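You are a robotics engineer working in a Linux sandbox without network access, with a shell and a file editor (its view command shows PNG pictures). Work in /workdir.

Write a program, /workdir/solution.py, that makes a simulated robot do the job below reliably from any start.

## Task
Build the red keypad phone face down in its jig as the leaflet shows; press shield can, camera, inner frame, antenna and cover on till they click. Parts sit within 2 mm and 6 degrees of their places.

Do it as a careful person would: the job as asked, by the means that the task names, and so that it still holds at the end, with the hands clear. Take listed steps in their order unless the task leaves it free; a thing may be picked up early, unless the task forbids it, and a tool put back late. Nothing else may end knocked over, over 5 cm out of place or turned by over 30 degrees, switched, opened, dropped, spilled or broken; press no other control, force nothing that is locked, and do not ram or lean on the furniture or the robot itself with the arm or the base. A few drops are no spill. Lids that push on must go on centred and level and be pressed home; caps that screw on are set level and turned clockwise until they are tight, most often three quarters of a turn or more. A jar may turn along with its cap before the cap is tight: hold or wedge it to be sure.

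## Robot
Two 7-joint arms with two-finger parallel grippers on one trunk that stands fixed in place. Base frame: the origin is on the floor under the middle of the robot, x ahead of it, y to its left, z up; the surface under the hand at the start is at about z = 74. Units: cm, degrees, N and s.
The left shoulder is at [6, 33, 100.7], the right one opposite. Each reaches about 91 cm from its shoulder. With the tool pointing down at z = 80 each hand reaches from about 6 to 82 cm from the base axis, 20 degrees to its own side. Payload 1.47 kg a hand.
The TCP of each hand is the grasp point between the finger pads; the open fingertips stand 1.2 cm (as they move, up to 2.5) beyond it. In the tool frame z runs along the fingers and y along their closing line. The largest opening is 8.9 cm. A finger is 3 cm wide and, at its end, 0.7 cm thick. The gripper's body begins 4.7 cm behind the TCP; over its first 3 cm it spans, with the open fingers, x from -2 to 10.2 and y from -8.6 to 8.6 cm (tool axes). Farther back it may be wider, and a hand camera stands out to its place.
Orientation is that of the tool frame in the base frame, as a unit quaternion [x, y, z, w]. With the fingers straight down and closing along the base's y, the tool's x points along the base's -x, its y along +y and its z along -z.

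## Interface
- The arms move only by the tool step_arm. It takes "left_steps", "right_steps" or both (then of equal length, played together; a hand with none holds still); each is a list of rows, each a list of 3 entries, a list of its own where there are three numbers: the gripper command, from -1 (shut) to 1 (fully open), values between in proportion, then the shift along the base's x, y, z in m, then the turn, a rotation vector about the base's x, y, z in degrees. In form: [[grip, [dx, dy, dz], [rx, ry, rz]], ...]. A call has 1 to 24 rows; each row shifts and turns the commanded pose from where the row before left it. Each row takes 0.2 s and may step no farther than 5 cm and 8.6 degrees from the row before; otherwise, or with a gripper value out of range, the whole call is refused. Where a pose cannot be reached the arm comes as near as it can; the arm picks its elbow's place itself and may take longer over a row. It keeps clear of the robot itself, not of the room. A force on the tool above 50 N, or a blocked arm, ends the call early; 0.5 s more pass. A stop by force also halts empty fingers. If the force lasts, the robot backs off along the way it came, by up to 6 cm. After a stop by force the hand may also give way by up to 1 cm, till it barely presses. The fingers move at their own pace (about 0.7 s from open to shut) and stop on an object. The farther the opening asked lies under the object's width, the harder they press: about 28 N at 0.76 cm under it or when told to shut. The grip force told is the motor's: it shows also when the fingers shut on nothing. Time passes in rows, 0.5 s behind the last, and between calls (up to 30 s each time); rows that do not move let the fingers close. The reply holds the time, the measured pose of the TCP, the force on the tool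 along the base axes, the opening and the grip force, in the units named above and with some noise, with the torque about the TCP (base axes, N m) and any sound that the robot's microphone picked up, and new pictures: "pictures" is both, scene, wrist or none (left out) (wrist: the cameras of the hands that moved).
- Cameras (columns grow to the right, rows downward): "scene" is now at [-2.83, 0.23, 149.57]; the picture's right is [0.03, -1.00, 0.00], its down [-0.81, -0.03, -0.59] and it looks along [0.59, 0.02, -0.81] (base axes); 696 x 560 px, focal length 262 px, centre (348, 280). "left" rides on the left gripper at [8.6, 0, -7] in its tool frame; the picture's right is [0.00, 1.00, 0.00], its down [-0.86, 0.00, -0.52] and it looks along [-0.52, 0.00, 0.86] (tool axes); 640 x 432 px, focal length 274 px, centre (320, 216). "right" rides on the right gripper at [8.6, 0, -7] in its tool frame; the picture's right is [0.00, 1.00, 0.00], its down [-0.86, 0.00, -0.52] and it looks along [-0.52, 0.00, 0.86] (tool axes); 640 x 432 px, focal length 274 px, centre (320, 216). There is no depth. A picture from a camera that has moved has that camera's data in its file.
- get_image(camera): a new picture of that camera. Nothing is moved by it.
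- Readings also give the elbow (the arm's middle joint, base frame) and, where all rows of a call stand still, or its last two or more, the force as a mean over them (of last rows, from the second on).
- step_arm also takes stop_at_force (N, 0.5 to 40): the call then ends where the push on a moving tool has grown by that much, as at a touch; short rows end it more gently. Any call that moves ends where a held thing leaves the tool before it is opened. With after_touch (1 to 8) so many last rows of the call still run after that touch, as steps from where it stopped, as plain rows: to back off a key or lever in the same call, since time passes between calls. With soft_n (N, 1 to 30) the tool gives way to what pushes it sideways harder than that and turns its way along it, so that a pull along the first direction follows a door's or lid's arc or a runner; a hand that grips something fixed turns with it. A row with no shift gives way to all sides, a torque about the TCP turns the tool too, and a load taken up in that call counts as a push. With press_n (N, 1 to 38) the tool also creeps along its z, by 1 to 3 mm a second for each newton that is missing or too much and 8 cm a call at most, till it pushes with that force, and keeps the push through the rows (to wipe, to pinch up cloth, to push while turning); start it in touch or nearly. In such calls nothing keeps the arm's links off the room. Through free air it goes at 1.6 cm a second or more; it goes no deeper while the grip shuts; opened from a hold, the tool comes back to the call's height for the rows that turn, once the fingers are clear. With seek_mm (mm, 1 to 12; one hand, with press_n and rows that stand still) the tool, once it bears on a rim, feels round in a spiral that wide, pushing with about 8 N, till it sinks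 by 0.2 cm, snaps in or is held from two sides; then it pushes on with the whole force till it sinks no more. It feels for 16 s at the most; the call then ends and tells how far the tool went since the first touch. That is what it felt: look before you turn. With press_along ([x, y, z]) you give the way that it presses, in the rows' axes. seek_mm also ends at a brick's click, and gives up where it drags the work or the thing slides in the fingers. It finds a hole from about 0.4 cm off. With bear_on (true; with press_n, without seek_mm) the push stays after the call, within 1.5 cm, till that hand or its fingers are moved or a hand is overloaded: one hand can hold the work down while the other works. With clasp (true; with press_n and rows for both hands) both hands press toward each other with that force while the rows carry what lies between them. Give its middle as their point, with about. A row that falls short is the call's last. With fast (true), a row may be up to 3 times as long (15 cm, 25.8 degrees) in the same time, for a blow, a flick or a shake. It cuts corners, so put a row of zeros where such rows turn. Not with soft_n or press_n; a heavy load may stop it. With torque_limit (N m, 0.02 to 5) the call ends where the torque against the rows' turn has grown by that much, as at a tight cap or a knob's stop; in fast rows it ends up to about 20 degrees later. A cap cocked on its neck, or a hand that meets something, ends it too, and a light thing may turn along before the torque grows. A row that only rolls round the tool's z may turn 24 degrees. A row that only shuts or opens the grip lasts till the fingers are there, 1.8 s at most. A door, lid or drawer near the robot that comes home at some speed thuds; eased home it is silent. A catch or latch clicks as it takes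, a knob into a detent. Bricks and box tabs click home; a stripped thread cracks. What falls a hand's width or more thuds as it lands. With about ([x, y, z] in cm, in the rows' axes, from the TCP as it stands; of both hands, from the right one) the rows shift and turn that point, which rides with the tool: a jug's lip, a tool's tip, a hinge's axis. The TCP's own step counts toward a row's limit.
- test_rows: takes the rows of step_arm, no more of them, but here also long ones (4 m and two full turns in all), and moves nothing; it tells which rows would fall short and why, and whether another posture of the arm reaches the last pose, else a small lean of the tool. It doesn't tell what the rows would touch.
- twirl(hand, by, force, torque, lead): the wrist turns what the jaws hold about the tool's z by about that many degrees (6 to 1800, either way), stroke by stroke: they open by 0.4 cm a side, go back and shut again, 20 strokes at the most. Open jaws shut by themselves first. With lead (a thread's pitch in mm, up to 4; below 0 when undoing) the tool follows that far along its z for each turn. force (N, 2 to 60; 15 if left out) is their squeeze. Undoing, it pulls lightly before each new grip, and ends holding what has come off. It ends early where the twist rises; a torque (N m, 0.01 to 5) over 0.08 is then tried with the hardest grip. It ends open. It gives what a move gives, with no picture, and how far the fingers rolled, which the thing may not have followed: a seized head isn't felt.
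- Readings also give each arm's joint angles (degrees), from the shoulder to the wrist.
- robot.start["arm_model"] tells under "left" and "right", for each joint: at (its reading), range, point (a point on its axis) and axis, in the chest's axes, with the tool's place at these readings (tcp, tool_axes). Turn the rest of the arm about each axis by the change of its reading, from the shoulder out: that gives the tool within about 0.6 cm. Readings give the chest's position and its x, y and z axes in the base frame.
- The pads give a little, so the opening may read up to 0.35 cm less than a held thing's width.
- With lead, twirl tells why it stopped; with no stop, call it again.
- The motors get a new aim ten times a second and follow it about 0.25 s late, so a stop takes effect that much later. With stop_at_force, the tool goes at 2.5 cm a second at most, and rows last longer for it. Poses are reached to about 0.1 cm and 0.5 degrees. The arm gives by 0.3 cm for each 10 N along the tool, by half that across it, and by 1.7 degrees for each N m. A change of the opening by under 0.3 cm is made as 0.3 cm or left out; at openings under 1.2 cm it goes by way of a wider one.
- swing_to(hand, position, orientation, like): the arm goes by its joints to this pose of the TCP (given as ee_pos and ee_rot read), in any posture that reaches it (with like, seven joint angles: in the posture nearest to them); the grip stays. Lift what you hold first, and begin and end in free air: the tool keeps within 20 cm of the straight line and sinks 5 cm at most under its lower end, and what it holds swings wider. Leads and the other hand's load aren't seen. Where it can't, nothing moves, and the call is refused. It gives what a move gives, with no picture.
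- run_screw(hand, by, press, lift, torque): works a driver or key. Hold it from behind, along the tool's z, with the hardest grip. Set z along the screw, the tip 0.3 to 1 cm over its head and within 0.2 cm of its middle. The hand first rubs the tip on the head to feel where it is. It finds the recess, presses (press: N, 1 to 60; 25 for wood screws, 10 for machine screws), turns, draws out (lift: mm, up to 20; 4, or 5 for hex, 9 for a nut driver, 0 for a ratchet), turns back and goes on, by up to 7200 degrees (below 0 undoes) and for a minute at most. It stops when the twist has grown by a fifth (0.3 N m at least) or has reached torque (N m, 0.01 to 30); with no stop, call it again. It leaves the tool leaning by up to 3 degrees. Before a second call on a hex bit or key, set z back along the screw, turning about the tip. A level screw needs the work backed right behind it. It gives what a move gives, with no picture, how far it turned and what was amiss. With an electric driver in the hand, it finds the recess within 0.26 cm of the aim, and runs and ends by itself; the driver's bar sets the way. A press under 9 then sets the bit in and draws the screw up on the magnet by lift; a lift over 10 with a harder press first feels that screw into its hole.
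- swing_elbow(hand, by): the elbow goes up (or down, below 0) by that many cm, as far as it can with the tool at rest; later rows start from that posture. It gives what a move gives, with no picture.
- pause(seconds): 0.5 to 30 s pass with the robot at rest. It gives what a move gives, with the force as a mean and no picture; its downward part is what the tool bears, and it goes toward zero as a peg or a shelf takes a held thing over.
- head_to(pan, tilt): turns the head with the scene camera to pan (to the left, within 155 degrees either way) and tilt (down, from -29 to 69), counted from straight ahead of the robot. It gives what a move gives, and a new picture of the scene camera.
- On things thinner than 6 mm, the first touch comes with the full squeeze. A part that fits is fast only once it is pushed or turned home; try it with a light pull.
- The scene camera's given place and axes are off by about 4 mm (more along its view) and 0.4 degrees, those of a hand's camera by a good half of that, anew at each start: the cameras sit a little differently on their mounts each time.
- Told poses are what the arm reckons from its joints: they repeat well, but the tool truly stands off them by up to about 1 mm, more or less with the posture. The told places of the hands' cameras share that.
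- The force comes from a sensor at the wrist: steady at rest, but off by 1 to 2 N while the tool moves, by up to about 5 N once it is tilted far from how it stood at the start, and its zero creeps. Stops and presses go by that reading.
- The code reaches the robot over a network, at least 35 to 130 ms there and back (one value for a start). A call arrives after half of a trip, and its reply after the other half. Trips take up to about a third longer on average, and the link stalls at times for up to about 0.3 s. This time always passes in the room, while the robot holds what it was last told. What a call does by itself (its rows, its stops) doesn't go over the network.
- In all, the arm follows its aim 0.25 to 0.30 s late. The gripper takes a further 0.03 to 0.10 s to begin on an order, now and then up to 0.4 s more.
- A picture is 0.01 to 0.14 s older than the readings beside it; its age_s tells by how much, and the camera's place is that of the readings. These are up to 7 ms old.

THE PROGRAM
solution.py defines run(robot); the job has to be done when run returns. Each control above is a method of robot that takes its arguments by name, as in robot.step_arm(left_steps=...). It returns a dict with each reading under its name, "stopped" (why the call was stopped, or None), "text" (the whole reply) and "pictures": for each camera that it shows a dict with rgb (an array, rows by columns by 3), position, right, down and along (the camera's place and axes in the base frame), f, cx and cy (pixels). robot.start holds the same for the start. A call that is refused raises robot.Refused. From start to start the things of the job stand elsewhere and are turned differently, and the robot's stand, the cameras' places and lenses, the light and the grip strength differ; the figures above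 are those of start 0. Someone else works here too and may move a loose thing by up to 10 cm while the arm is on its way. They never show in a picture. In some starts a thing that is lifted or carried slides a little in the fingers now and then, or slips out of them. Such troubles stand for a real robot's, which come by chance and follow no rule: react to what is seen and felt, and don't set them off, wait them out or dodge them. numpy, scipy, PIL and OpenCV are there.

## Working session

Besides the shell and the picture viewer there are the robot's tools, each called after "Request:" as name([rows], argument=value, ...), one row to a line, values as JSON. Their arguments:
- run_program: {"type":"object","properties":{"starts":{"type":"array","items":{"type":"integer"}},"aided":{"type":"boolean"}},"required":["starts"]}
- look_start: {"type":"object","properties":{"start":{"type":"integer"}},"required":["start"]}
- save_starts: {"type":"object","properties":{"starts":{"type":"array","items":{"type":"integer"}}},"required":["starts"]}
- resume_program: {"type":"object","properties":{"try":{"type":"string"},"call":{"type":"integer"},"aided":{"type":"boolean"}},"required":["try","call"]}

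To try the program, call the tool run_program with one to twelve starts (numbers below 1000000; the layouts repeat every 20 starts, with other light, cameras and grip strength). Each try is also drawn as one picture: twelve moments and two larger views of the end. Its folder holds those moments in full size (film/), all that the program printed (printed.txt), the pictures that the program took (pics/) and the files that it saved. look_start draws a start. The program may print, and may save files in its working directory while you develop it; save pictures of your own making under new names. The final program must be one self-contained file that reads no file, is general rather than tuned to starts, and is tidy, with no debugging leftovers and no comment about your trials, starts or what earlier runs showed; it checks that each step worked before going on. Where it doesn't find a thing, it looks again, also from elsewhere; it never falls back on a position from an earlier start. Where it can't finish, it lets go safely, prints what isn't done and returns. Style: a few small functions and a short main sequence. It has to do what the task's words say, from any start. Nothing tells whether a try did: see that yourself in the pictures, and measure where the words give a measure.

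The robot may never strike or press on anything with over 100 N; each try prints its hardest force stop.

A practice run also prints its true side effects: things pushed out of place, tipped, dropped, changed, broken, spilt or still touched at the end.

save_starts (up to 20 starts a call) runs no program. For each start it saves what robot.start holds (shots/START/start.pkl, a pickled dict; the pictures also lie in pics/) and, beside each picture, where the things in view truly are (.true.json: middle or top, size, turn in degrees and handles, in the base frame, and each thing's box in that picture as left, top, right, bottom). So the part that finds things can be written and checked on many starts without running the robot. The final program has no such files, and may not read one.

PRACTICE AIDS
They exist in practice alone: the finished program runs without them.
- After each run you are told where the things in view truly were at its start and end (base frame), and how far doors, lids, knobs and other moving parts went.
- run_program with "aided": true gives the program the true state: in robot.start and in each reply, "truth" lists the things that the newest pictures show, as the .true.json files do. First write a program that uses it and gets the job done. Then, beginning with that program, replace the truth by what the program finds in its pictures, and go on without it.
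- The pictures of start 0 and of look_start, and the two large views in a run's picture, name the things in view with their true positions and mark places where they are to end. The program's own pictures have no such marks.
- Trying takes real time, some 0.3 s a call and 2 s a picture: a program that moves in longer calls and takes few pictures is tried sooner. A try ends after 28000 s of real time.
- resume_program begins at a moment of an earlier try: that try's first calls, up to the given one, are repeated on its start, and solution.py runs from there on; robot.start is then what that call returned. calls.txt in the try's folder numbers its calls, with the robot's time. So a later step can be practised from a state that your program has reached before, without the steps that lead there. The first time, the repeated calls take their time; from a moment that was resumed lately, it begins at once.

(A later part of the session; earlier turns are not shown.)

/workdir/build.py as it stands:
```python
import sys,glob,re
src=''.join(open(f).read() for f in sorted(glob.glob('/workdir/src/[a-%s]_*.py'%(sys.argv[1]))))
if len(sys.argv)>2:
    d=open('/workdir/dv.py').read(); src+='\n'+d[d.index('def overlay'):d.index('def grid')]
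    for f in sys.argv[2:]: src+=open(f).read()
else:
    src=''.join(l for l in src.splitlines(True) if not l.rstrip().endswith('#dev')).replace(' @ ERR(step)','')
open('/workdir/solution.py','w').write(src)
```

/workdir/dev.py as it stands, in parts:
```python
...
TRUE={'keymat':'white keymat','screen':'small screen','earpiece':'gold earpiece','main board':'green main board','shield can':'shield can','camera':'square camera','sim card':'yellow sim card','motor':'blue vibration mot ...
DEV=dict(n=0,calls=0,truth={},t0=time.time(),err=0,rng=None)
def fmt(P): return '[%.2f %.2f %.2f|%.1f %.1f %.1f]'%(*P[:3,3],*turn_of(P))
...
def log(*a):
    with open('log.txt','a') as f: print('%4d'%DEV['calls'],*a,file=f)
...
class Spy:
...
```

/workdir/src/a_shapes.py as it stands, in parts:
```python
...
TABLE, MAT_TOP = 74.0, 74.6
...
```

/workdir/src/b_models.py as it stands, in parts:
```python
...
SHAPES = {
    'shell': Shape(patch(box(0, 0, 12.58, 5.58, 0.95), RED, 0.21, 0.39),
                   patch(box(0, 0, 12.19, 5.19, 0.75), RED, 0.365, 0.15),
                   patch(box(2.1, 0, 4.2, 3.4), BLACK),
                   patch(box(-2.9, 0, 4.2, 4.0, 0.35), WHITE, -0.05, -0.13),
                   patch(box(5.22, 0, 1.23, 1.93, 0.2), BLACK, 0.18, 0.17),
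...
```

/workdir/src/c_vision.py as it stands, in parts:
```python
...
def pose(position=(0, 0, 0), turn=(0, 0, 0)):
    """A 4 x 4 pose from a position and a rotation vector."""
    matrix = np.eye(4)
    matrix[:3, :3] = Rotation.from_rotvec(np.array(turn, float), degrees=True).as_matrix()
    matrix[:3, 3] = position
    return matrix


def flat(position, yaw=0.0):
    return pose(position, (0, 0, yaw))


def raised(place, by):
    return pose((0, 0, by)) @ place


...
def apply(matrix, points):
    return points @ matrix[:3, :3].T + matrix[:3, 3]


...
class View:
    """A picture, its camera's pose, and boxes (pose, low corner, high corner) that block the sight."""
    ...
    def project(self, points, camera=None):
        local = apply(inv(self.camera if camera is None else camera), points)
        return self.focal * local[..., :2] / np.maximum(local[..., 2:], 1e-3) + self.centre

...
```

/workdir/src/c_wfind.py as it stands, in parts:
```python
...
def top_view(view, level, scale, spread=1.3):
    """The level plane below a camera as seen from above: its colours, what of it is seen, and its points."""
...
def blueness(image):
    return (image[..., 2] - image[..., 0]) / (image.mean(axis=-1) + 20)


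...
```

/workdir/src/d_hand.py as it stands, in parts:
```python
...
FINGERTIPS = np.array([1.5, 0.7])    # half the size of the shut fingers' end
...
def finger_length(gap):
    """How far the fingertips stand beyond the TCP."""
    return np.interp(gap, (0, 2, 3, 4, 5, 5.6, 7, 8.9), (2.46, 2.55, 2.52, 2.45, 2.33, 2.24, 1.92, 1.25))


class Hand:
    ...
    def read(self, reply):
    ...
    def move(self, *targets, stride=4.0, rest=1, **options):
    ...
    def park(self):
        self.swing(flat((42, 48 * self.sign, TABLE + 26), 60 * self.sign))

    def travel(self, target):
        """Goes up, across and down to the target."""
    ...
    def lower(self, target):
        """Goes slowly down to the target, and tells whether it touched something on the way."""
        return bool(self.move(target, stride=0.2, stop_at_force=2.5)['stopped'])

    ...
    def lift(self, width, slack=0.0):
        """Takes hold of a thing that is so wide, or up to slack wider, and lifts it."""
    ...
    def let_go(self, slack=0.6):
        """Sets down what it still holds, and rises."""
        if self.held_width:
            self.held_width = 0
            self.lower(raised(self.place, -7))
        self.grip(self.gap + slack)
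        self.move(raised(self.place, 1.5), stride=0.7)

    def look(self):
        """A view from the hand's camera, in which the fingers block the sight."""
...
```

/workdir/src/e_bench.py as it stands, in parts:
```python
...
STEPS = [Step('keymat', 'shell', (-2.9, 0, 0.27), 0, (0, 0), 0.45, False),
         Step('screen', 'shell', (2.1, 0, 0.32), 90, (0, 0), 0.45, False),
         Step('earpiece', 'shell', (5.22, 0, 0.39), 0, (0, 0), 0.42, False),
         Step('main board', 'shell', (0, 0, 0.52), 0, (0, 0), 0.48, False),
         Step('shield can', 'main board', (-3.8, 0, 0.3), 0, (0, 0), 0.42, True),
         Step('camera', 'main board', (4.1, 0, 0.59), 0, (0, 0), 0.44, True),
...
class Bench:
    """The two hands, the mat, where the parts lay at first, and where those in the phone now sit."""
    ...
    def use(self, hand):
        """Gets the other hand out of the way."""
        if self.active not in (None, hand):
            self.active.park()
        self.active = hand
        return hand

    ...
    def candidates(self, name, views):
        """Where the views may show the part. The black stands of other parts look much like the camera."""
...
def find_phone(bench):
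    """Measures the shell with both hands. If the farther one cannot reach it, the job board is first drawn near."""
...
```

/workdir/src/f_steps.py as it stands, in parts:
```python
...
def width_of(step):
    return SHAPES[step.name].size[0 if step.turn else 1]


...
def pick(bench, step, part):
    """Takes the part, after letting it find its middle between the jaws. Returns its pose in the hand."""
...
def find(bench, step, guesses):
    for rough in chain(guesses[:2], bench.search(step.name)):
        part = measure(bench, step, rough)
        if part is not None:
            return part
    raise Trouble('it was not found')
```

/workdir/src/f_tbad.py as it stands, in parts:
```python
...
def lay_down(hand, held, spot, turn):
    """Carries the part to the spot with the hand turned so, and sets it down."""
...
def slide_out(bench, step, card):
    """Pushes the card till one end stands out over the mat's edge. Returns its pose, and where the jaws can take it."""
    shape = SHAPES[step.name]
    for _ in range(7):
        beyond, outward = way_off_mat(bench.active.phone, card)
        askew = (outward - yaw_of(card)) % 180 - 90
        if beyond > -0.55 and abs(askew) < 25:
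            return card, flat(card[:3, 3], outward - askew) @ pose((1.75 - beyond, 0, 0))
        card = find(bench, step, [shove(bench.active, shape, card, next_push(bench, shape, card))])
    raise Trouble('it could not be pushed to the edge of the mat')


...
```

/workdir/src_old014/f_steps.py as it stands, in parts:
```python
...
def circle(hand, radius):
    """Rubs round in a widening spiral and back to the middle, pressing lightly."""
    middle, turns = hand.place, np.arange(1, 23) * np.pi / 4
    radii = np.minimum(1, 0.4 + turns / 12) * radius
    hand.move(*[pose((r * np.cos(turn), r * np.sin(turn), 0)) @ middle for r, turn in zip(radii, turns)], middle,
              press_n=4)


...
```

View /workdir/v/a.png

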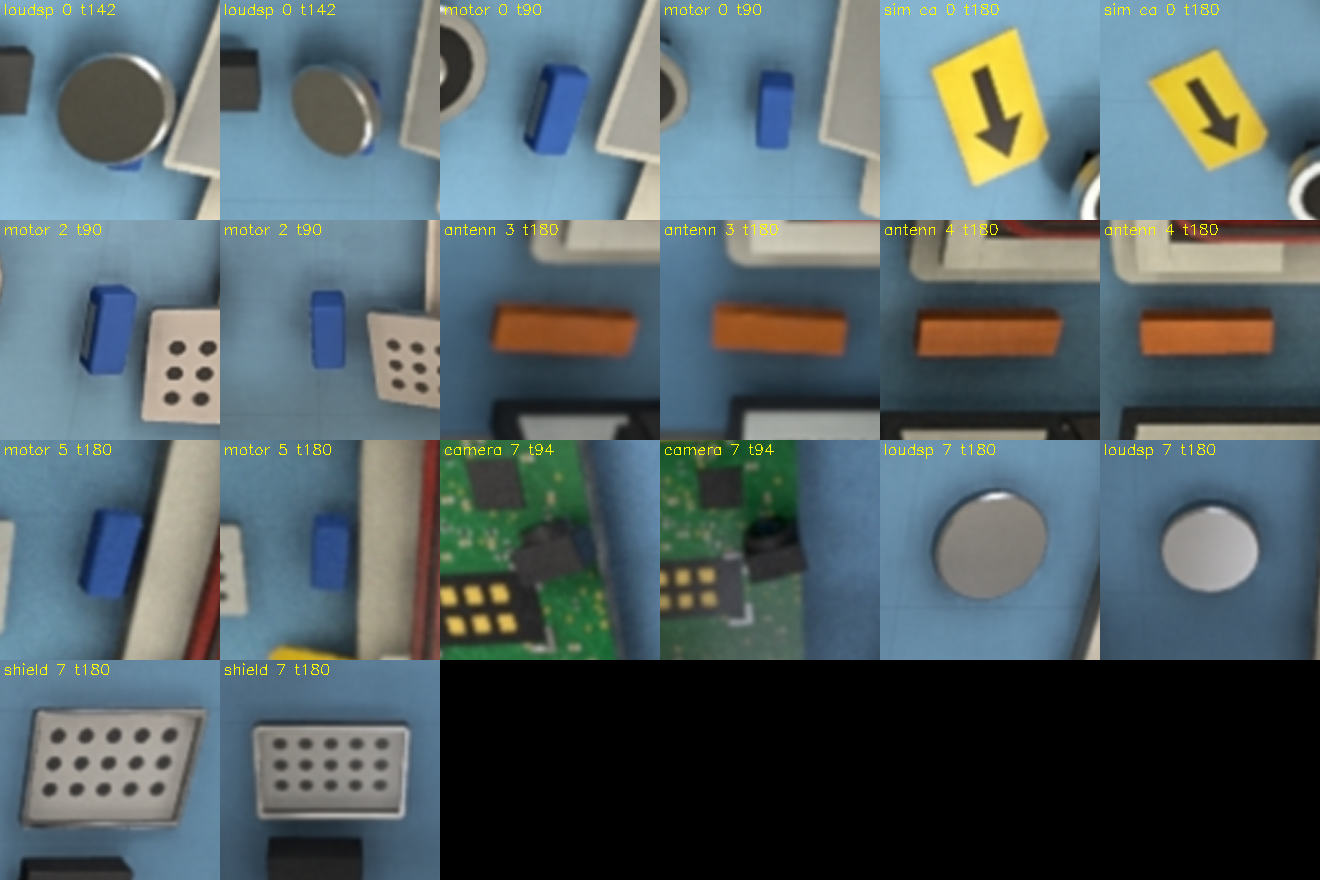

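```bash
cd /workdir && cat > expG.py <<'EOF'

def run(robot):
    robot=Spy(robot); bench=Bench(robot)
    for h in bench.hands: h.park()
    l,r=bench.hands
    r.opening=2
    P=flat((50,-5,90),-90)@pose(turn=(0,90,0))
    r.travel(flat((50,-5,90),-90)); r.move(P); log(fmt(r.place))
    im=robot.head_to(pan=-10,tilt=45)
    l.move(flat((30,10,105),0)); 
    for Q in (flat((22,-12,93),0)@pose(turn=(0,-60,0)),):
        l.move(flat((25,-12,112),0)); 
    v=l.look()
    import pickle; pickle.dump((r.place,im['pictures']['scene'],v.rgb,v.camera,v.focal,v.centre),open('prof.pkl','wb'))
EOF
grep -ln "lean" exp*.py; grep -n "lean" exp*.py | cut -c1-260 | head
```

```text
(no output)
```

```bash
cd /workdir && cat > expG.py <<'EOF'

def run(robot):
    robot=Spy(robot); bench=Bench(robot)
    for h in bench.hands: h.park()
    l,r=bench.hands
    r.opening=2
    P=flat((48,5,92),-90)@pose(turn=(0,90,0))
    r.travel(flat((48,5,92),-90)); r.move(P); log(fmt(r.place))
    P=flat((48,5,92),-90)@pose(turn=(0,-28,0))
    im=robot.head_to(pan=-5,tilt=45)['pictures']['scene']
    v=View(im); img=im['rgb'].copy(); img=cv2.resize(img,None,fx=4,fy=4,interpolation=cv2.INTER_CUBIC)
    for z in range(0,41,5):
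        for x in (-10,-5,0,5,10):
            c=(v.project(apply(r.place,np.array([x,0,z*1.])))+.5)*4
            cv2.circle(img,tuple(int(k) for k in c),3,(255,0,0),-1)
    c=((v.project(apply(r.place,np.array([0,0,15.])))+.5)*4).astype(int)
    cv2.imwrite('prof.png',img[max(0,c[1]-350):c[1]+350,max(0,c[0]-600):c[0]+600,::-1])
    log(robot.start['right_joint angles'])
EOF
python build.py g dev.py expG.py
```

```text
(no output)
```

Request:
run_program(starts=[0], aided=true)

```text
start 0: the program ran to its end; ended at 15 s after 7 calls; force stops 0; side effects: none; picture: runs/052_start0/film.png
truly, at the start (base frame, cm): gold earpiece middle [52.0, -24.5, 75.5], turned -90.0 degrees; small screen middle [41.0, 12.5, 75.5], turned -90.0 degrees; white keymat middle [43.0, -16.5, 75.5], turned -90.0 degrees; green main board middle [54.5, 12.5, 75.5], turned -90.0 degrees; blue vibration motor middle [59.0, -24.5, 75.6], turned -90.0 degrees; yellow sim card middle [44.5, -25.0, 75.3], turned -90.0 degrees; round loudspeaker middle [52.0, -16.5, 75.5], turned -90.0 degrees; white battery pack middle [41.0, 4.0, 75.5], turned -90.0 degrees; shield can middle [59.0, -16.5, 75.2], turned -90.0 degrees; square camera middle [66.5, -22.1, 74.8], turned 137.0 degrees; grey inner frame middle [54.5, 4.0, 75.0], turned -90.0 degrees; orange antenna middle [59.0, -32.0, 75.5], turned -90.0 degrees; red battery cover middle [49.9, 25.2, 75.4], turned 81.0 degrees; blue job board middle [50.0, -6.0, 75.9], turned -90.0 degrees; red face shell middle [54.0, -6.0, 75.9], turned -90.0 degrees
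truly, at the end (base frame, cm): gold earpiece middle [52.0, -24.5, 75.5], turned -90.0 degrees; small screen middle [41.0, 12.5, 75.5], turned -90.0 degrees; white keymat middle [43.0, -16.5, 75.5], turned -90.0 degrees; green main board middle [54.5, 12.5, 75.5], turned -90.0 degrees; blue vibration motor middle [59.0, -24.5, 75.6], turned -90.0 degrees; yellow sim card middle [44.5, -25.0, 75.3], turned -90.0 degrees; round loudspeaker middle [52.0, -16.5, 75.5], turned -90.0 degrees; white battery pack middle [41.0, 4.0, 75.5], turned -90.0 degrees; shield can middle [59.0, -16.5, 75.2], turned -90.0 degrees; square camera middle [66.5, -22.1, 74.8], turned 137.0 degrees; grey inner frame middle [54.5, 4.0, 75.0], turned -90.0 degrees; orange antenna middle [59.0, -32.0, 75.5], turned -90.0 degrees; red battery cover middle [49.9, 25.2, 75.4], turned 81.0 degrees; blue job board middle [50.0, -6.0, 75.9], turned -90.0 degrees; red face shell middle [54.0, -6.0, 75.9], turned -90.0 degrees; white usb lead middle [58.7, 55.3, 74.2]
```

View /workdir/runs/052_start0/prof.png

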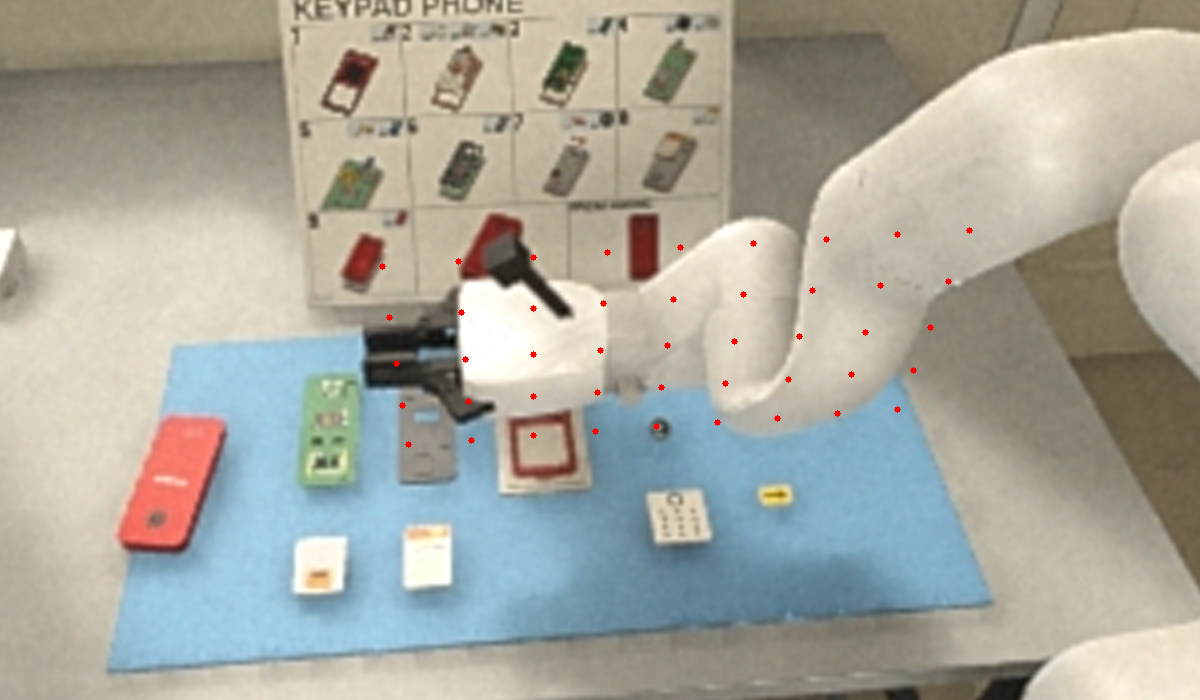

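```bash
cd /workdir && cat > expG.py <<'EOF'

def run(robot):
    robot=Spy(robot); bench=Bench(robot); find_phone(bench); S={s.name:s for s in STEPS}
    for s in STEPS: bench.seats[s.name]=bench.seats[s.base]@flat(s.seat)
    for name,d,lean,up in PLAN:
        step=S[name]; shape=SHAPES[name]; width=width_of(step)
        part=find(bench,step,bench.candidates(name,bench.first_views)); held=pick(bench,step,part); hand=bench.active
        spot=flat((*(hand.phone@pose((-15,-3,0)))[:2,3],MAT_TOP-shape.low[2]))
        lay_down(hand,held,spot,flat((0,0,0),-90))
        def where():
            hand.opening=6; hand.travel(flat((*spot[:2,3],83),-90)); v=hand.look(); t=DEV['truth'].get(TRUE[name]); return t,v
        t,v=where(); yaw=-90
        for k in range(5):
            c=np.array(t['centre'])-TB
            base=flat((*c[:2],MAT_TOP),yaw)
            grasp=base@pose((-d,0,0),(0,-28,0))@pose((1.5,0,finger_length(width)))
            hand.opening=width+1.0; hand.travel(raised(grasp,2)); hand.lower(raised(grasp,-.3)); h=(hand.place-grasp)[2,3]; hand.move(raised(hand.place,.05))
            try: hand.lift(width,slack=.3)
            except Trouble as e: log(name,'MISS',hand.gap,'%.2f'%h); hand.let_go(); t,v=where(); continue
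            drop=flat((*spot[:2,3],MAT_TOP+up),-90)@pose(turn=(0,lean,0))@pose((-1.5,0,finger_length(width)))
            try:
                hand.travel(raised(drop,5)); hand.move(raised(drop,2)); s=hand.lower(drop)
            except Trouble as e: log(name,e)
            hand.held_width=0; hand.let_go(slack=1.0); hand.move(raised(hand.place,5))
            t0=t; t,v=where()
            if t is None: log(name,'LOST'); break
            log('TURN',name,'h %.2f'%h,s,'tilt',t0['tilt'],'->',t['tilt'],'yaw',t['yaw'],np.array(t['centre'])-spot[:3,3])
            if name!='loudspeaker':
                im,seen,pts=top_view(v,MAT_TOP+.2,20,.7); b=blueness(im); near=np.linalg.norm(pts[...,:2]-t['centre'][:2],axis=-1)<2.2
                m=near&((im[...,0]<.7*np.median(im[...,0])) if name=='motor' else (b<.15))
                (cx,cy),(a,b_),ang=cv2.minAreaRect(pts[m][:,:2].astype('f4')); ang=ang+(0 if a>b_ else 90); yaw=(ang+90+180)%180-180
        if t is not None:
            c=np.array(t['centre'])-TB; grasp=flat((*c[:2],MAT_TOP+finger_length(width)+.05),yaw); hand.opening=width+1; hand.travel(raised(grasp,2)); hand.lower(grasp)
            try: hand.lift(width,slack=.3); hand.travel(flat((hand.phone[0,3]+4,hand.phone[1,3]-29+2.5*len(name)%3,79)))
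            except Trouble: pass
            hand.let_go()
TB=np.array([0,0,0.])
PLAN=[('loudspeaker',.4,75,.3),('shield can',.8,75,.3),('antenna',.2,75,.3),('motor',.2,75,.3)]
EOF
python build.py g dev.py expG.py
```

```text
(no output)
```

Request:
run_program(starts=[0], aided=true)

```text
start 0: the program ran to its end; ended at 828 s after 503 calls; force stops 0; side effects: none; picture: runs/053_start0/film.png
truly, at the start (base frame, cm): gold earpiece middle [52.0, -24.5, 75.5], turned -90.0 degrees; small screen middle [41.0, 12.5, 75.5], turned -90.0 degrees; white keymat middle [43.0, -16.5, 75.5], turned -90.0 degrees; green main board middle [54.5, 12.5, 75.5], turned -90.0 degrees; blue vibration motor middle [59.0, -24.5, 75.6], turned -90.0 degrees; yellow sim card middle [44.5, -25.0, 75.3], turned -90.0 degrees; round loudspeaker middle [52.0, -16.5, 75.5], turned -90.0 degrees; white battery pack middle [41.0, 4.0, 75.5], turned -90.0 degrees; shield can middle [59.0, -16.5, 75.2], turned -90.0 degrees; square camera middle [66.5, -22.1, 74.8], turned 137.0 degrees; grey inner frame middle [54.5, 4.0, 75.0], turned -90.0 degrees; orange antenna middle [59.0, -32.0, 75.5], turned -90.0 degrees; red battery cover middle [49.9, 25.2, 75.4], turned 81.0 degrees; blue job board middle [50.0, -6.0, 75.9], turned -90.0 degrees; red face shell middle [54.0, -6.0, 75.9], turned -90.0 degrees
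truly, at the end (base frame, cm): gold earpiece middle [52.0, -24.5, 75.5], turned -90.0 degrees; small screen middle [41.0, 12.5, 75.5], turned -90.0 degrees; white keymat middle [43.0, -16.5, 75.5], turned -90.0 degrees; green main board middle [54.5, 12.5, 75.5], turned -90.0 degrees; blue vibration motor middle [38.3, -9.9, 74.9], turned -93.0 degrees; yellow sim card middle [44.5, -25.0, 75.3], turned -90.0 degrees; round loudspeaker middle [58.2, -34.6, 74.8], turned 77.0 degrees; white battery pack middle [41.0, 4.0, 75.5], turned -90.0 degrees; shield can middle [54.9, -28.4, 74.7], turned 100.0 degrees; grey inner frame middle [54.5, 4.0, 75.0], turned -90.0 degrees; orange antenna middle [39.5, -7.6, 74.8], turned 171.0 degrees; red battery cover middle [49.9, 25.2, 75.4], turned 81.0 degrees; blue job board middle [50.0, -6.0, 75.9], turned -90.0 degrees; red face shell middle [54.0, -6.0, 75.9], turned -90.0 degrees; white usb lead middle [58.7, 55.3, 74.2]; white wide usb plug middle [56.6, 64.8, 74.4], turned 0.0 degrees
```

```bash
cd /workdir && grep -v " cal \|lay at" runs/053_start0/log.txt | cut -c1-150
```

```text
  51 found right [52.02 -16.41 75.65|0.0 0.0 0.0] t0 0.90 T[52.0, -16.5, 75.5] y0 t0 [75.3, 75.7]
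  67 gap 1.98 1.92
  83    STOPPED stopped in row 2 (right hand): the held thing left the tool; the commanded pose is now the measured one
  83 gap 1.09 1.92
  83 loudspeaker MISS 1.09 -0.08
  95    STOPPED stopped in row 2 (right hand): the held thing left the tool; the commanded pose is now the measured one
  95 gap 1.15 1.92
  95 loudspeaker MISS 1.15 -0.07
 107 gap 1.98 1.92
 109 loudspeaker it slipped out of the fingers
 114 TURN loudspeaker h -0.08 Step(name='cover', base='inner frame', seat=(0, 0, 0.73), turn=0, offset=(0, 0), depth=0.8, clicks=True) tilt 0 -> 180 y
 122 gap 1.95 1.92
 131 TURN loudspeaker h -0.07 True tilt 180 -> 180 yaw -7.0 [-0.08  1.55 -0.25]
 139 gap 1.95 1.92
 148 TURN loudspeaker h -0.05 True tilt 180 -> 180 yaw -8.0 [ 0.02  1.55 -0.25]
 155 gap 1.95 1.92
 164 found right [59.01 -16.38 75.33|0.0 0.0 0.2] t0 0.88 T[59.0, -16.5, 75.2] y0 t0 [75.1, 75.4]
 179 gap 3.01 3.00
 195 gap 3.01 3.00
 204 TURN shield can h -0.10 True tilt 0 -> 90 yaw 180.0 [0.12 0.65 0.8 ]
 212 gap 3.01 3.00
 221 TURN shield can h -0.12 True tilt 90 -> 180 yaw 180.0 [ 0.12 -0.05 -0.2 ]
 229 gap 3.01 3.00
 238 TURN shield can h -0.12 True tilt 180 -> 180 yaw -180.0 [ 0.12  2.05 -0.2 ]
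 246 gap 3.01 3.00
 255 TURN shield can h -0.11 True tilt 180 -> 180 yaw 180.0 [ 0.12  1.95 -0.2 ]
 263 gap 3.01 3.00
 272 TURN shield can h -0.10 True tilt 180 -> 180 yaw 180.0 [ 0.12  1.95 -0.2 ]
 279 gap 2.85 3.00
 283    SHORT [-1.97 2.56 0.25|-0.6 -0.2 -8.0]
 289 found right [59.03 -31.84 75.76|0.0 0.0 0.2] t0 0.99 T[59.0, -32.0, 75.5] y0 t0 [75.3, 75.8]
 302 gap 2.59 2.58
 318 gap 2.59 2.58
 327 TURN antenna h -0.06 True tilt 0 -> 90 yaw -180.0 [ 0.12  0.45 -0.03]
 335 gap 2.59 2.58
 344 TURN antenna h -0.07 True tilt 90 -> 180 yaw 174.0 [-0.08  0.35 -0.23]
 352 gap 2.59 2.58
 361 TURN antenna h -0.08 True tilt 180 -> 90 yaw -177.0 [ 0.12  0.55 -0.03]
 369 gap 2.59 2.58
 378 TURN antenna h -0.08 True tilt 90 -> 24 yaw 174.0 [ 0.12  0.65 -0.03]
 386 gap 2.62 2.58
 395 TURN antenna h -0.13 True tilt 24 -> 90 yaw 179.0 [ 0.42  0.45 -0.03]
 402 gap 2.94 2.58
 410 found right [58.97 -24.37 75.88|0.0 0.0 0.4] t0 0.93 T[59.0, -24.5, 75.6] y0 t0 [75.3, 75.9]
 421 gap 1.47 1.50
 437 gap 0.61 1.50
 437 motor MISS 0.61 0.51
 449 gap 1.47 1.50
 458 TURN motor h -0.08 True tilt 90 -> 0 yaw -123.0 [-0.68 -0.95 -0.3 ]
 466 gap 0.7 1.50
 466 motor MISS 0.7 -0.05
 478 gap 0.7 1.50
 478 motor MISS 0.7 -0.05
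 490 gap 0.7 1.50
 490 motor MISS 0.7 -0.07
 501 gap 0.77 1.50
```

```bash
cd /workdir && python - <<'EOF'
s=open('expG.py').read()
s=s.replace("(0,-28,0)","(0,-33,0)").replace("s=hand.lower(drop)","s=hand.lower(drop); s='%s %.2f'%(s,(hand.place-drop)[2,3])").replace("except Trouble as e: log(name,e)","except Trouble as e: log(name,e); s=''").replace("range(5)","range(7)").replace("hand.move(raised(drop,2))","hand.move(raised(drop,3))")
s=s[:s.index("PLAN=[")]+"PLAN=[('loudspeaker',.2,84,.3),('shield can',.8,84,.3)]\n"
open('expG.py','w').write(s)
EOF
python build.py g dev.py expG.py
```

```text
(no output)
```

Request:
run_program(starts=[0], aided=true)

```text
start 0: the program crashed; ended at 596 s after 354 calls; force stops 0; side effects: kp shield is still touched; picture: runs/054_start0/film.png
truly, at the start (base frame, cm): gold earpiece middle [52.0, -24.5, 75.5], turned -90.0 degrees; small screen middle [41.0, 12.5, 75.5], turned -90.0 degrees; white keymat middle [43.0, -16.5, 75.5], turned -90.0 degrees; green main board middle [54.5, 12.5, 75.5], turned -90.0 degrees; blue vibration motor middle [59.0, -24.5, 75.6], turned -90.0 degrees; yellow sim card middle [44.5, -25.0, 75.3], turned -90.0 degrees; round loudspeaker middle [52.0, -16.5, 75.5], turned -90.0 degrees; white battery pack middle [41.0, 4.0, 75.5], turned -90.0 degrees; shield can middle [59.0, -16.5, 75.2], turned -90.0 degrees; square camera middle [66.5, -22.1, 74.8], turned 137.0 degrees; grey inner frame middle [54.5, 4.0, 75.0], turned -90.0 degrees; orange antenna middle [59.0, -32.0, 75.5], turned -90.0 degrees; red battery cover middle [49.9, 25.2, 75.4], turned 81.0 degrees; blue job board middle [50.0, -6.0, 75.9], turned -90.0 degrees; red face shell middle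 [54.0, -6.0, 75.9], turned -90.0 degrees
truly, at the end (base frame, cm): gold earpiece middle [52.0, -24.5, 75.5], turned -90.0 degrees; small screen middle [41.0, 12.5, 75.5], turned -90.0 degrees; white keymat middle [43.0, -16.5, 75.5], turned -90.0 degrees; green main board middle [54.5, 12.5, 75.5], turned -90.0 degrees; blue vibration motor middle [59.0, -24.5, 75.6], turned -90.0 degrees; yellow sim card middle [44.5, -25.0, 75.3], turned -90.0 degrees; round loudspeaker middle [58.0, -34.7, 75.6], turned -90.0 degrees; white battery pack middle [41.0, 4.0, 75.5], turned -90.0 degrees; shield can middle [57.5, -33.5, 89.7], turned -94.0 degrees; square camera middle [66.6, -22.1, 74.8], turned 138.0 degrees; grey inner frame middle [54.5, 4.0, 75.0], turned -90.0 degrees; orange antenna middle [59.0, -32.0, 75.5], turned -90.0 degrees; red battery cover middle [49.9, 25.2, 75.4], turned 81.0 degrees; white usb lead middle [58.7, 55.3, 74.2]; red face shell middle [54.0, -6.0, 75.9], turned -90.0 degrees; blue job board middle [50.0, -6.0, 75.9], turned -90.0 degrees
Traceback (most recent call last):
  File "solution.py", line 1355, in run
    try: hand.lift(width,slack=.3); hand.travel(flat((hand.phone[0,3]+4,hand.phone[1,3]-29+2.5*len(name)%3,79)))
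                                    ~~~~~~~~~~~^^^^^^^^^^^^^^^^^^^^^^^^^^^^^^^^^^^^^^^^^^^^^^^^^^^^^^^^^^^^^^^^^
  File "solution.py", line 562, in travel
    self.swing(at_least(target, TABLE + 18))
    ~~~~~~~~~~^^^^^^^^^^^^^^^^^^^^^^^^^^^^^^
  File "solution.py", line 550, in swing
    self.read(self.robot.swing_to(hand=self.side, position=list(target[:3, 3]), orientation=list(quaternion),
              ~~~~~~~~~~~~~~~~~~~^^^^^^^^^^^^^^^^^^^^^^^^^^^^^^^^^^^^^^^^^^^^^^^^^^^^^^^^^^^^^^^^^^^^^^^^^^^^
  File "solution.py", line 1312, in call
    r=getattr(self.robot,name)(**k); DEV['calls']+=1
Refused: it found no way there; nothing moved
```

```bash
cd /workdir && grep -v " cal \|lay at\| gap " runs/054_start0/log.txt | cut -c1-120
```

```text
  51 found right [51.99 -16.36 75.65|0.0 0.0 0.0] t0 0.90 T[52.0, -16.5, 75.5] y0 t0 [75.3, 75.7]
  87 TURN loudspeaker h -0.08 True 2.56 tilt 0 -> 90 yaw 166.0 [0.03 0.3  0.55]
 104 TURN loudspeaker h -0.05 True 2.59 tilt 90 -> 180 yaw -179.0 [-1.27  0.1  -0.25]
 121 TURN loudspeaker h -0.07 True 2.56 tilt 180 -> 90 yaw 170.0 [-0.07  0.4   0.55]
 138 TURN loudspeaker h -0.04 True 2.56 tilt 90 -> 0 yaw 176.0 [-0.07 -0.3  -0.25]
 155 TURN loudspeaker h -0.05 True 2.60 tilt 0 -> 90 yaw -176.0 [-0.77  0.1   0.55]
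 172 TURN loudspeaker h -0.04 True 2.54 tilt 90 -> 180 yaw 150.0 [-0.07 -0.2  -0.25]
 189 TURN loudspeaker h -0.06 True 2.57 tilt 180 -> 90 yaw 179.0 [-0.27 -0.2   0.55]
 205 found right [59.00 -16.38 75.38|0.0 0.0 -0.0] t0 0.85 T[59.0, -16.5, 75.2] y0 t0 [75.1, 75.4]
 241 TURN shield can h -0.09 True 2.60 tilt 0 -> 180 yaw -180.0 [ 0.13 -1.   -0.2 ]
 258 TURN shield can h -0.08 True 2.59 tilt 180 -> 180 yaw 179.0 [ 0.03  1.7  -0.2 ]
 275 TURN shield can h -0.12 True 2.60 tilt 180 -> 180 yaw -179.0 [ 0.13  1.8  -0.2 ]
 292 TURN shield can h -0.14 True 2.51 tilt 180 -> 180 yaw -179.0 [ 0.03  1.9  -0.2 ]
 309 TURN shield can h -0.13 True 2.57 tilt 180 -> 0 yaw 179.0 [ 0.03 -0.9  -0.2 ]
 326 TURN shield can h -0.13 True 2.58 tilt 0 -> 180 yaw -180.0 [ 0.03 -1.2  -0.2 ]
 343 TURN shield can h -0.13 True 2.56 tilt 180 -> 180 yaw -180.0 [ 0.03  1.8  -0.2 ]
 352    SHORT [-0.53 0.56 1.77|-1.6 -0.6 -4.4]
```

```bash
cd /workdir && cat > expG.py <<'EOF'

def run(robot):
    robot=Spy(robot); bench=Bench(robot); find_phone(bench); S={s.name:s for s in STEPS}
    for s in STEPS: bench.seats[s.name]=bench.seats[s.base]@flat(s.seat)
    for name,y0,trials in PLAN:
        step=S[name]; shape=SHAPES[name]; width=width_of(step)
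        part=find(bench,step,bench.candidates(name,bench.first_views)); held=pick(bench,step,part); hand=bench.active
        spot=flat((*(hand.phone@pose((-16,y0,0)))[:2,3],MAT_TOP-shape.low[2]))
        lay_down(hand,held,spot,flat((0,0,0),-90))
        def see():
            hand.look(); return DEV['truth'].get(TRUE[name])
        def where():
            hand.opening=6; hand.travel(flat((*spot[:2,3],83),-90)); return see()
        t=where()
        for back,d,lean,drag in trials:
            c=np.array(t['centre']); half=shape.size[0]/2
            grasp=flat((*c[:2],MAT_TOP),-90)@pose((-d,0,0),(0,back,0))@pose((-1.5,0,finger_length(width)))
            hand.opening=width+1.0; hand.travel(raised(grasp,2)); hand.lower(raised(grasp,-.3)); hand.move(raised(hand.place,.05))
            try: hand.lift(width,slack=.3)
            except Trouble as e: log(name,'MISS',hand.gap); hand.let_go(); t=where(); continue
            tl=[t['tilt']]
            try:
                def at(y,z,l): return flat((spot[0,3],spot[1,3]+y,MAT_TOP+z),-90)@pose(turn=(0,l,0))@pose((-1.5,0,finger_length(width)))
                hand.move(raised(hand.place,2),rest=3); tl.append(see()['tilt'])
                hand.move(at(0,half+d+1.5,back),at(0,half+d+1.5,lean)); tl.append(see()['tilt'])
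                s=hand.lower(at(0,half+d-.6,lean)); z=(hand.place-at(0,0,lean))[2,3]; tl.append(see()['tilt'])
                L=half+d; r=hand.move(*[at(-L*np.sin(a),z*np.cos(a)-.05,lean) for a in np.radians(np.linspace(0,drag,5)[1:])],stride=.15,stop_at_force=15); tl.append(see()['tilt'])
                log('  ',s,'%.2f'%z,r['right_force'],bool(r['stopped']),hand.gap)
            except Trouble as e: log(name,e)
            hand.held_width=0; hand.let_go(slack=1.0); hand.move(raised(hand.place,5)); t=where()
            if t is None: log(name,'LOST'); break
            log('TURN',name,(back,d,lean,drag),tl,'->',t['tilt'],'yaw',t['yaw'],np.array(t['centre'])-spot[:3,3])
PLAN=[('shield can',3,[(0,.6,72,35),(0,.6,72,35),(0,.8,72,35),(0,.8,72,35),(0,.3,72,35),(0,.3,72,35)]),('loudspeaker',-3,[(0,-.3,72,40),(0,-.3,72,40),(0,-.15,72,40),(0,-.15,72,40)])]
EOF
python build.py g dev.py expG.py
```

```text
(no output)
```

Request:
run_program(starts=[0], aided=true)

```text
start 0: the program ran to its end; ended at 511 s after 318 calls; force stops 0; side effects: none; picture: runs/055_start0/film.png
truly, at the start (base frame, cm): gold earpiece middle [52.0, -24.5, 75.5], turned -90.0 degrees; small screen middle [41.0, 12.5, 75.5], turned -90.0 degrees; white keymat middle [43.0, -16.5, 75.5], turned -90.0 degrees; green main board middle [54.5, 12.5, 75.5], turned -90.0 degrees; blue vibration motor middle [59.0, -24.5, 75.6], turned -90.0 degrees; yellow sim card middle [44.5, -25.0, 75.3], turned -90.0 degrees; round loudspeaker middle [52.0, -16.5, 75.5], turned -90.0 degrees; white battery pack middle [41.0, 4.0, 75.5], turned -90.0 degrees; shield can middle [59.0, -16.5, 75.2], turned -90.0 degrees; square camera middle [66.5, -22.1, 74.8], turned 137.0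 degrees; grey inner frame middle [54.5, 4.0, 75.0], turned -90.0 degrees; orange antenna middle [59.0, -32.0, 75.5], turned -90.0 degrees; red battery cover middle [49.9, 25.2, 75.4], turned 81.0 degrees; blue job board middle [50.0, -6.0, 75.9], turned -90.0 degrees; red face shell middle [54.0, -6.0, 75.9], turned -90.0 degrees
truly, at the end (base frame, cm): small screen middle [41.0, 12.5, 75.5], turned -90.0 degrees; white keymat middle [43.0, -16.5, 75.5], turned -90.0 degrees; green main board middle [54.5, 12.5, 75.5], turned -90.0 degrees; blue vibration motor middle [59.0, -24.5, 75.6], turned -90.0 degrees; yellow sim card middle [44.5, -25.0, 75.3], turned -90.0 degrees; round loudspeaker middle [38.0, -8.6, 74.8], turned 169.0 degrees; white battery pack middle [41.0, 4.0, 75.5], turned -90.0 degrees; shield can middle [37.9, -2.9, 74.7], turned -180.0 degrees; square camera middle [66.6, -22.1, 74.8], turned 139.0 degrees; grey inner frame middle [54.5, 4.0, 75.0], turned -90.0 degrees; red battery cover middle [49.9, 25.2, 75.4], turned 81.0 degrees; blue job board middle [50.0, -6.0, 75.9], turned -90.0 degrees; red face shell middle [54.0, -6.0, 75.9], turned -90.0 degrees; white usb lead middle [58.7, 55.3, 74.2]; white wide usb plug middle [56.6, 64.8, 74.4], turned 0.0 degrees; keypad phone leaflet middle [79.3, -5.4, 87.3], turned -91.0 degrees
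```

```bash
cd /workdir && grep -v " cal \|lay at\| gap " runs/055_start0/log.txt | cut -c1-150
```

```text
  51 found right [58.98 -16.37 75.31|0.0 0.0 0.1] t0 0.86 T[59.0, -16.5, 75.2] y0 t0 [75.1, 75.4]
  91    True 1.66 [-2.7, 4.4, 8.8] False 3.01
  96 TURN shield can (0, 0.6, 72, 35) [0, 0, 72, 71, 76] -> 0 yaw -180.0 [ 0.05 -0.03 -0.2 ]
 113    True 1.65 [-2.1, 2.6, 11.2] False 3.01
 118 TURN shield can (0, 0.6, 72, 35) [0, 0, 72, 71, 83] -> 180 yaw -180.0 [ 0.15 -2.53 -0.2 ]
 135    True 1.91 [-1.0, 4.0, 8.7] False 3.01
 140 TURN shield can (0, 0.8, 72, 35) [180, 180, 108, 108, 105] -> 180 yaw -179.0 [ 0.05 -0.23 -0.2 ]
 157    True 1.97 [-0.1, 4.1, 9.5] False 3.01
 162 TURN shield can (0, 0.8, 72, 35) [180, 180, 108, 108, 105] -> 180 yaw 180.0 [-0.05 -0.13 -0.2 ]
 179    True 1.47 [-0.9, 3.3, 7.3] False 3.01
 184 TURN shield can (0, 0.3, 72, 35) [180, 180, 108, 108, 108] -> 180 yaw 180.0 [ 0.15 -0.03 -0.2 ]
 201    True 1.37 [0.4, 3.2, 7.3] False 3.01
 206 TURN shield can (0, 0.3, 72, 35) [180, 180, 108, 108, 107] -> 180 yaw -180.0 [-0.05  0.07 -0.2 ]
 210 found right [52.02 -16.41 75.70|0.0 0.0 0.0] t0 0.91 T[52.0, -16.5, 75.5] y0 t0 [75.3, 75.7]
 247    True 0.71 [-0.1, 2.4, 5.6] False 1.98
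 252 TURN loudspeaker (0, -0.3, 72, 40) [0, 1, 72, 72, 72] -> 0 yaw 179.0 [ 0.12  0.37 -0.25]
 269    True 0.65 [-0.9, 2.2, 5.9] False 1.98
 274 TURN loudspeaker (0, -0.3, 72, 40) [0, 0, 72, 72, 73] -> 0 yaw 174.0 [ 0.12  0.47 -0.25]
 291    True 0.79 [-0.4, 2.1, 5.4] False 1.95
 296 TURN loudspeaker (0, -0.15, 72, 40) [0, 0, 72, 72, 72] -> 0 yaw 169.0 [ 0.02  0.27 -0.25]
 313    True 0.82 [-0.4, 2.9, 5.2] False 1.95
 318 TURN loudspeaker (0, -0.15, 72, 40) [0, 0, 72, 72, 72] -> 0 yaw 169.0 [ 0.02  0.37 -0.25]
```

```bash
cd /workdir && cat > expG.py <<'EOF'

def roll_over(hand, spot, long, high):
    def corner_at(x, z, lean):
        return (flat((*spot[:2, 3], MAT_TOP), 90 * hand.sign) @ pose((x, 0, z), (0, lean, 0))
                @ pose((-FINGERTIPS[0], 0, finger_length(long))))
    hand.opening = long + 1.2
    hand.travel(corner_at(-0.35, 2.5, 72))
    hand.lower(corner_at(-0.35, -0.3, 72)); h=(hand.place-corner_at(-0.35, 0, 72))[2,3]
    hand.move(raised(hand.place, 0.05))
    hand.lift(long, slack=0.3)
    hand.travel(corner_at(high / 2, 2.5, -18))
    hand.let_go(slack=1.2)
    return h
def run(robot):
    robot=Spy(robot); bench=Bench(robot); find_phone(bench); S={s.name:s for s in STEPS}
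    for s in STEPS: bench.seats[s.name]=bench.seats[s.base]@flat(s.seat)
    for k,name in enumerate(['shield can','loudspeaker','antenna','motor','earpiece']):
        step=S[name]; shape=SHAPES[name]; width=width_of(step)
        part=find(bench,step,bench.candidates(name,bench.first_views)); held=pick(bench,step,part); hand=bench.active
        spot=flat((*(hand.phone@pose((-15,3-3.5*k,0)))[:2,3],MAT_TOP-shape.low[2]))
        lay_down(hand,held,spot,flat((0,0,0),-90))
        if k%2: hand=bench.use(bench.hands[0])
        for q in range(4):
            try: h=roll_over(hand,spot,width,-shape.low[2])
            except Trouble as e: log(name,e); hand.let_go(); h=9
            hand.opening=6; hand.travel(flat((*spot[:2,3],83),90*hand.sign)); hand.look(); t=DEV['truth'].get(TRUE[name])
            log('TURN',name,hand.side,'%.2f'%h,t['tilt'],'yaw',t['yaw'],np.array(t['centre'])-spot[:3,3])
            if q==1: spot=flat((*t['centre'][:2],spot[2,3]))
        hand.opening=width+1; g=flat((*t['centre'][:2],MAT_TOP+finger_length(width)+.05),90*hand.sign); hand.travel(raised(g,2)); hand.lower(g)
        try: hand.lift(width,slack=.3); hand.travel(flat((*(hand.phone@pose((4*k-8,0,0)))[:2,3],80),90*hand.sign))
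        except Trouble: pass
        hand.let_go()
EOF
python build.py g dev.py expG.py
```

```text
(no output)
```

Request:
run_program(starts=[6], aided=true)

```text
start 6: the program ran to its end; ended at 759 s after 458 calls; force stops 0; side effects: none; picture: runs/056_start6/film.png
truly, at the start (base frame, cm): gold earpiece middle [42.0, -19.5, 75.5], turned -90.0 degrees; small screen middle [31.0, 17.5, 75.5], turned -90.0 degrees; white keymat middle [33.0, -11.5, 75.5], turned -90.0 degrees; green main board middle [44.5, 17.5, 75.5], turned -90.0 degrees; blue vibration motor middle [49.0, -19.5, 75.6], turned -90.0 degrees; yellow sim card middle [34.5, -20.0, 75.3], turned -90.0 degrees; round loudspeaker middle [42.0, -11.5, 75.5], turned -90.0 degrees; white battery pack middle [31.0, 9.0, 75.5], turned -90.0 degrees; shield can middle [49.0, -11.5, 75.2], turned -90.0 degrees; grey inner frame middle [44.5, 9.0, 75.0], turned -90.0 degrees; orange antenna middle [49.0, -27.0, 75.5], turned -90.0 degrees; red battery cover middle [49.7, 30.0, 75.4], turned -144.0 degrees; red face shell middle [44.0, -1.0, 75.9], turned -90.0 degrees; blue job board middle [40.0, -1.0, 75.9], turned -90.0 degrees; keypad phone leaflet middle [67.9, -1.2, 87.3], turned -88.0 degrees
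truly, at the end (base frame, cm): gold earpiece middle [29.1, -11.9, 74.8], turned -180.0 degrees; small screen middle [31.0, 17.5, 75.5], turned -90.0 degrees; white keymat middle [33.7, -11.5, 75.5], turned -91.0 degrees; green main board middle [44.5, 17.5, 75.5], turned -90.0 degrees; blue vibration motor middle [48.1, -0.9, 75.8], turned -105.0 degrees; yellow sim card middle [34.5, -20.0, 75.3], turned -90.0 degrees; round loudspeaker middle [40.1, -0.9, 75.4], turned -180.0 degrees; white battery pack middle [31.0, 9.0, 75.5], turned -90.0 degrees; shield can middle [32.8, 3.2, 74.7], turned 176.0 degrees; square camera middle [24.4, 1.8, 75.0], turned -139.0 degrees; grey inner frame middle [44.5, 9.0, 75.0], turned -90.0 degrees; orange antenna middle [44.2, -1.0, 75.6], turned -180.0 degrees; red battery cover middle [49.7, 30.0, 75.4], turned -144.0 degrees; blue job board middle [40.0, -1.0, 75.9], turned -90.0 degrees; red face shell middle [44.0, -1.0, 75.9], turned -90.0 degrees; white usb lead middle [48.7, 60.3, 74.2]
```

```bash
cd /workdir && grep -v " cal \|lay at\| gap \|found" runs/056_start6/log.txt | cut -c1-150
```

```text
  77 shield can the fingers missed it
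  81 TURN shield can right 9.00 0 yaw -180.0 [ 0.13  0.16 -0.2 ]
  89 shield can the fingers missed it
  93 TURN shield can right 9.00 0 yaw -180.0 [ 0.13  0.16 -0.2 ]
 101 shield can the fingers missed it
 105 TURN shield can right 9.00 0 yaw -180.0 [ 0.   0.  -0.2]
 113 shield can the fingers missed it
 117 TURN shield can right 9.00 0 yaw -180.0 [ 0.   0.  -0.2]
 157 loudspeaker the fingers missed it
 161 TURN loudspeaker left 9.00 0 yaw 180.0 [ 0.03  0.16 -0.25]
 169 loudspeaker the fingers missed it
 173 TURN loudspeaker left 9.00 0 yaw 180.0 [ 0.03  0.16 -0.25]
 181 loudspeaker the fingers missed it
 185 TURN loudspeaker left 9.00 0 yaw 180.0 [ 0.    0.   -0.25]
 193 loudspeaker the fingers missed it
 197 TURN loudspeaker left 9.00 0 yaw 180.0 [ 0.    0.   -0.25]
 240 antenna the fingers missed it
 244 TURN antenna right 9.00 0 yaw -180.0 [ 0.12  0.06 -0.23]
 252 antenna the fingers missed it
 256 TURN antenna right 9.00 0 yaw -180.0 [ 0.12  0.06 -0.23]
 264 antenna the fingers missed it
 268 TURN antenna right 9.00 0 yaw -180.0 [ 0.    0.   -0.23]
 276 antenna the fingers missed it
 280 TURN antenna right 9.00 0 yaw -180.0 [ 0.    0.   -0.23]
 323 motor the fingers missed it
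 327 TURN motor left 9.00 0 yaw -86.0 [ 0.21  0.06 -0.3 ]
 335    STOPPED stopped in row 2 (left hand): the held thing left the tool; the commanded pose is now the measured one
 335 motor the fingers missed it
 339 TURN motor left 9.00 0 yaw -97.0 [-0.29  0.06 -0.3 ]
 347 motor the fingers missed it
 351 TURN motor left 9.00 0 yaw -97.0 [ 0.   0.  -0.3]
 359    STOPPED stopped in row 2 (left hand): the held thing left the tool; the commanded pose is now the measured one
 359 motor the fingers missed it
 363 TURN motor left 9.00 0 yaw -107.0 [-0.4  0.2 -0.3]
 406 earpiece the fingers missed it
 410 TURN earpiece right 9.00 0 yaw -180.0 [ 0.01  0.16 -0.16]
 418 earpiece the fingers missed it
 421    SHORT [0.03 0.05 0.08|0.3 3.4 0.1]
 425 TURN earpiece right 9.00 0 yaw -180.0 [ 0.01  0.16 -0.16]
 433 earpiece the fingers missed it
 437 TURN earpiece right 9.00 0 yaw -180.0 [ 0.    0.   -0.16]
 445 earpiece the fingers missed it
 449 TURN earpiece right 9.00 0 yaw -180.0 [ 0.    0.   -0.16]
```

```bash
cd /workdir && sed -i "s/-0.35, 2.5, 72/-0.25, 2.5, 66/; s/-0.35, -0.3, 72/-0.25, -0.3, 66/; s/corner_at(-0.35, 0, 72))\[2,3\]/corner_at(-0.25, 0, 66))[2,3]; log('h',h)/; s/2.5, -18/3, -27/; s/3-3.5\*k/2/; s/'motor','earpiece'/'motor'/; s/if k%2: hand/if k==2: hand/" expG.py && python build.py g dev.py expG.py
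```

```text
(no output)
```

Request:
run_program(starts=[2], aided=true)

```text
start 2: the program ran to its end; ended at 727 s after 422 calls; force stops 0; side effects: none; picture: runs/057_start2/film.png
truly, at the start (base frame, cm): gold earpiece middle [47.0, -24.5, 75.5], turned -90.0 degrees; small screen middle [36.0, 12.5, 75.5], turned -90.0 degrees; white keymat middle [38.0, -16.5, 75.5], turned -90.0 degrees; green main board middle [49.5, 12.5, 75.5], turned -90.0 degrees; blue vibration motor middle [54.0, -24.5, 75.6], turned -90.0 degrees; yellow sim card middle [39.5, -25.0, 75.3], turned -90.0 degrees; round loudspeaker middle [47.0, -16.5, 75.5], turned -90.0 degrees; white battery pack middle [36.0, 4.0, 75.5], turned -90.0 degrees; shield can middle [54.0, -16.5, 75.2], turned -90.0 degrees; square camera middle [33.7, -8.9, 75.0], turned -37.0 degrees; grey inner frame middle [49.5, 4.0, 75.0], turned -90.0 degrees; orange antenna middle [54.0, -32.0, 75.5], turned -90.0 degrees; red battery cover middle [46.4, 26.0, 75.4], turned 180.0 degrees; red face shell middle [49.0, -6.0, 75.9], turned -90.0 degrees; blue job board middle [45.0, -6.0, 75.9], turned -90.0 degrees; keypad phone leaflet middle [73.6, 4.4, 87.3], turned -88.0 degrees
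truly, at the end (base frame, cm): small screen middle [36.0, 12.5, 75.5], turned -90.0 degrees; white keymat middle [37.8, -16.5, 75.5], turned -91.0 degrees; green main board middle [49.5, 12.5, 75.5], turned -90.0 degrees; blue vibration motor middle [53.0, -6.0, 75.8], turned -90.0 degrees; yellow sim card middle [39.5, -25.0, 75.3], turned -90.0 degrees; round loudspeaker middle [45.1, -6.0, 75.4], turned -169.0 degrees; white battery pack middle [36.0, 4.0, 75.5], turned -90.0 degrees; shield can middle [34.1, -1.1, 74.7], turned 179.0 degrees; square camera middle [33.7, -8.9, 75.0], turned -37.0 degrees; grey inner frame middle [49.5, 4.0, 75.0], turned -90.0 degrees; orange antenna middle [49.0, -5.9, 75.6], turned 180.0 degrees; red battery cover middle [46.4, 26.0, 75.4], turned 180.0 degrees; red face shell middle [49.0, -6.0, 75.9], turned -90.0 degrees; blue job board middle [45.0, -6.0, 75.9], turned -90.0 degrees; keypad phone leaflet middle [73.6, 4.4, 87.3], turned -88.0 degrees; white usb lead middle [53.7, 55.3, 74.2]
```

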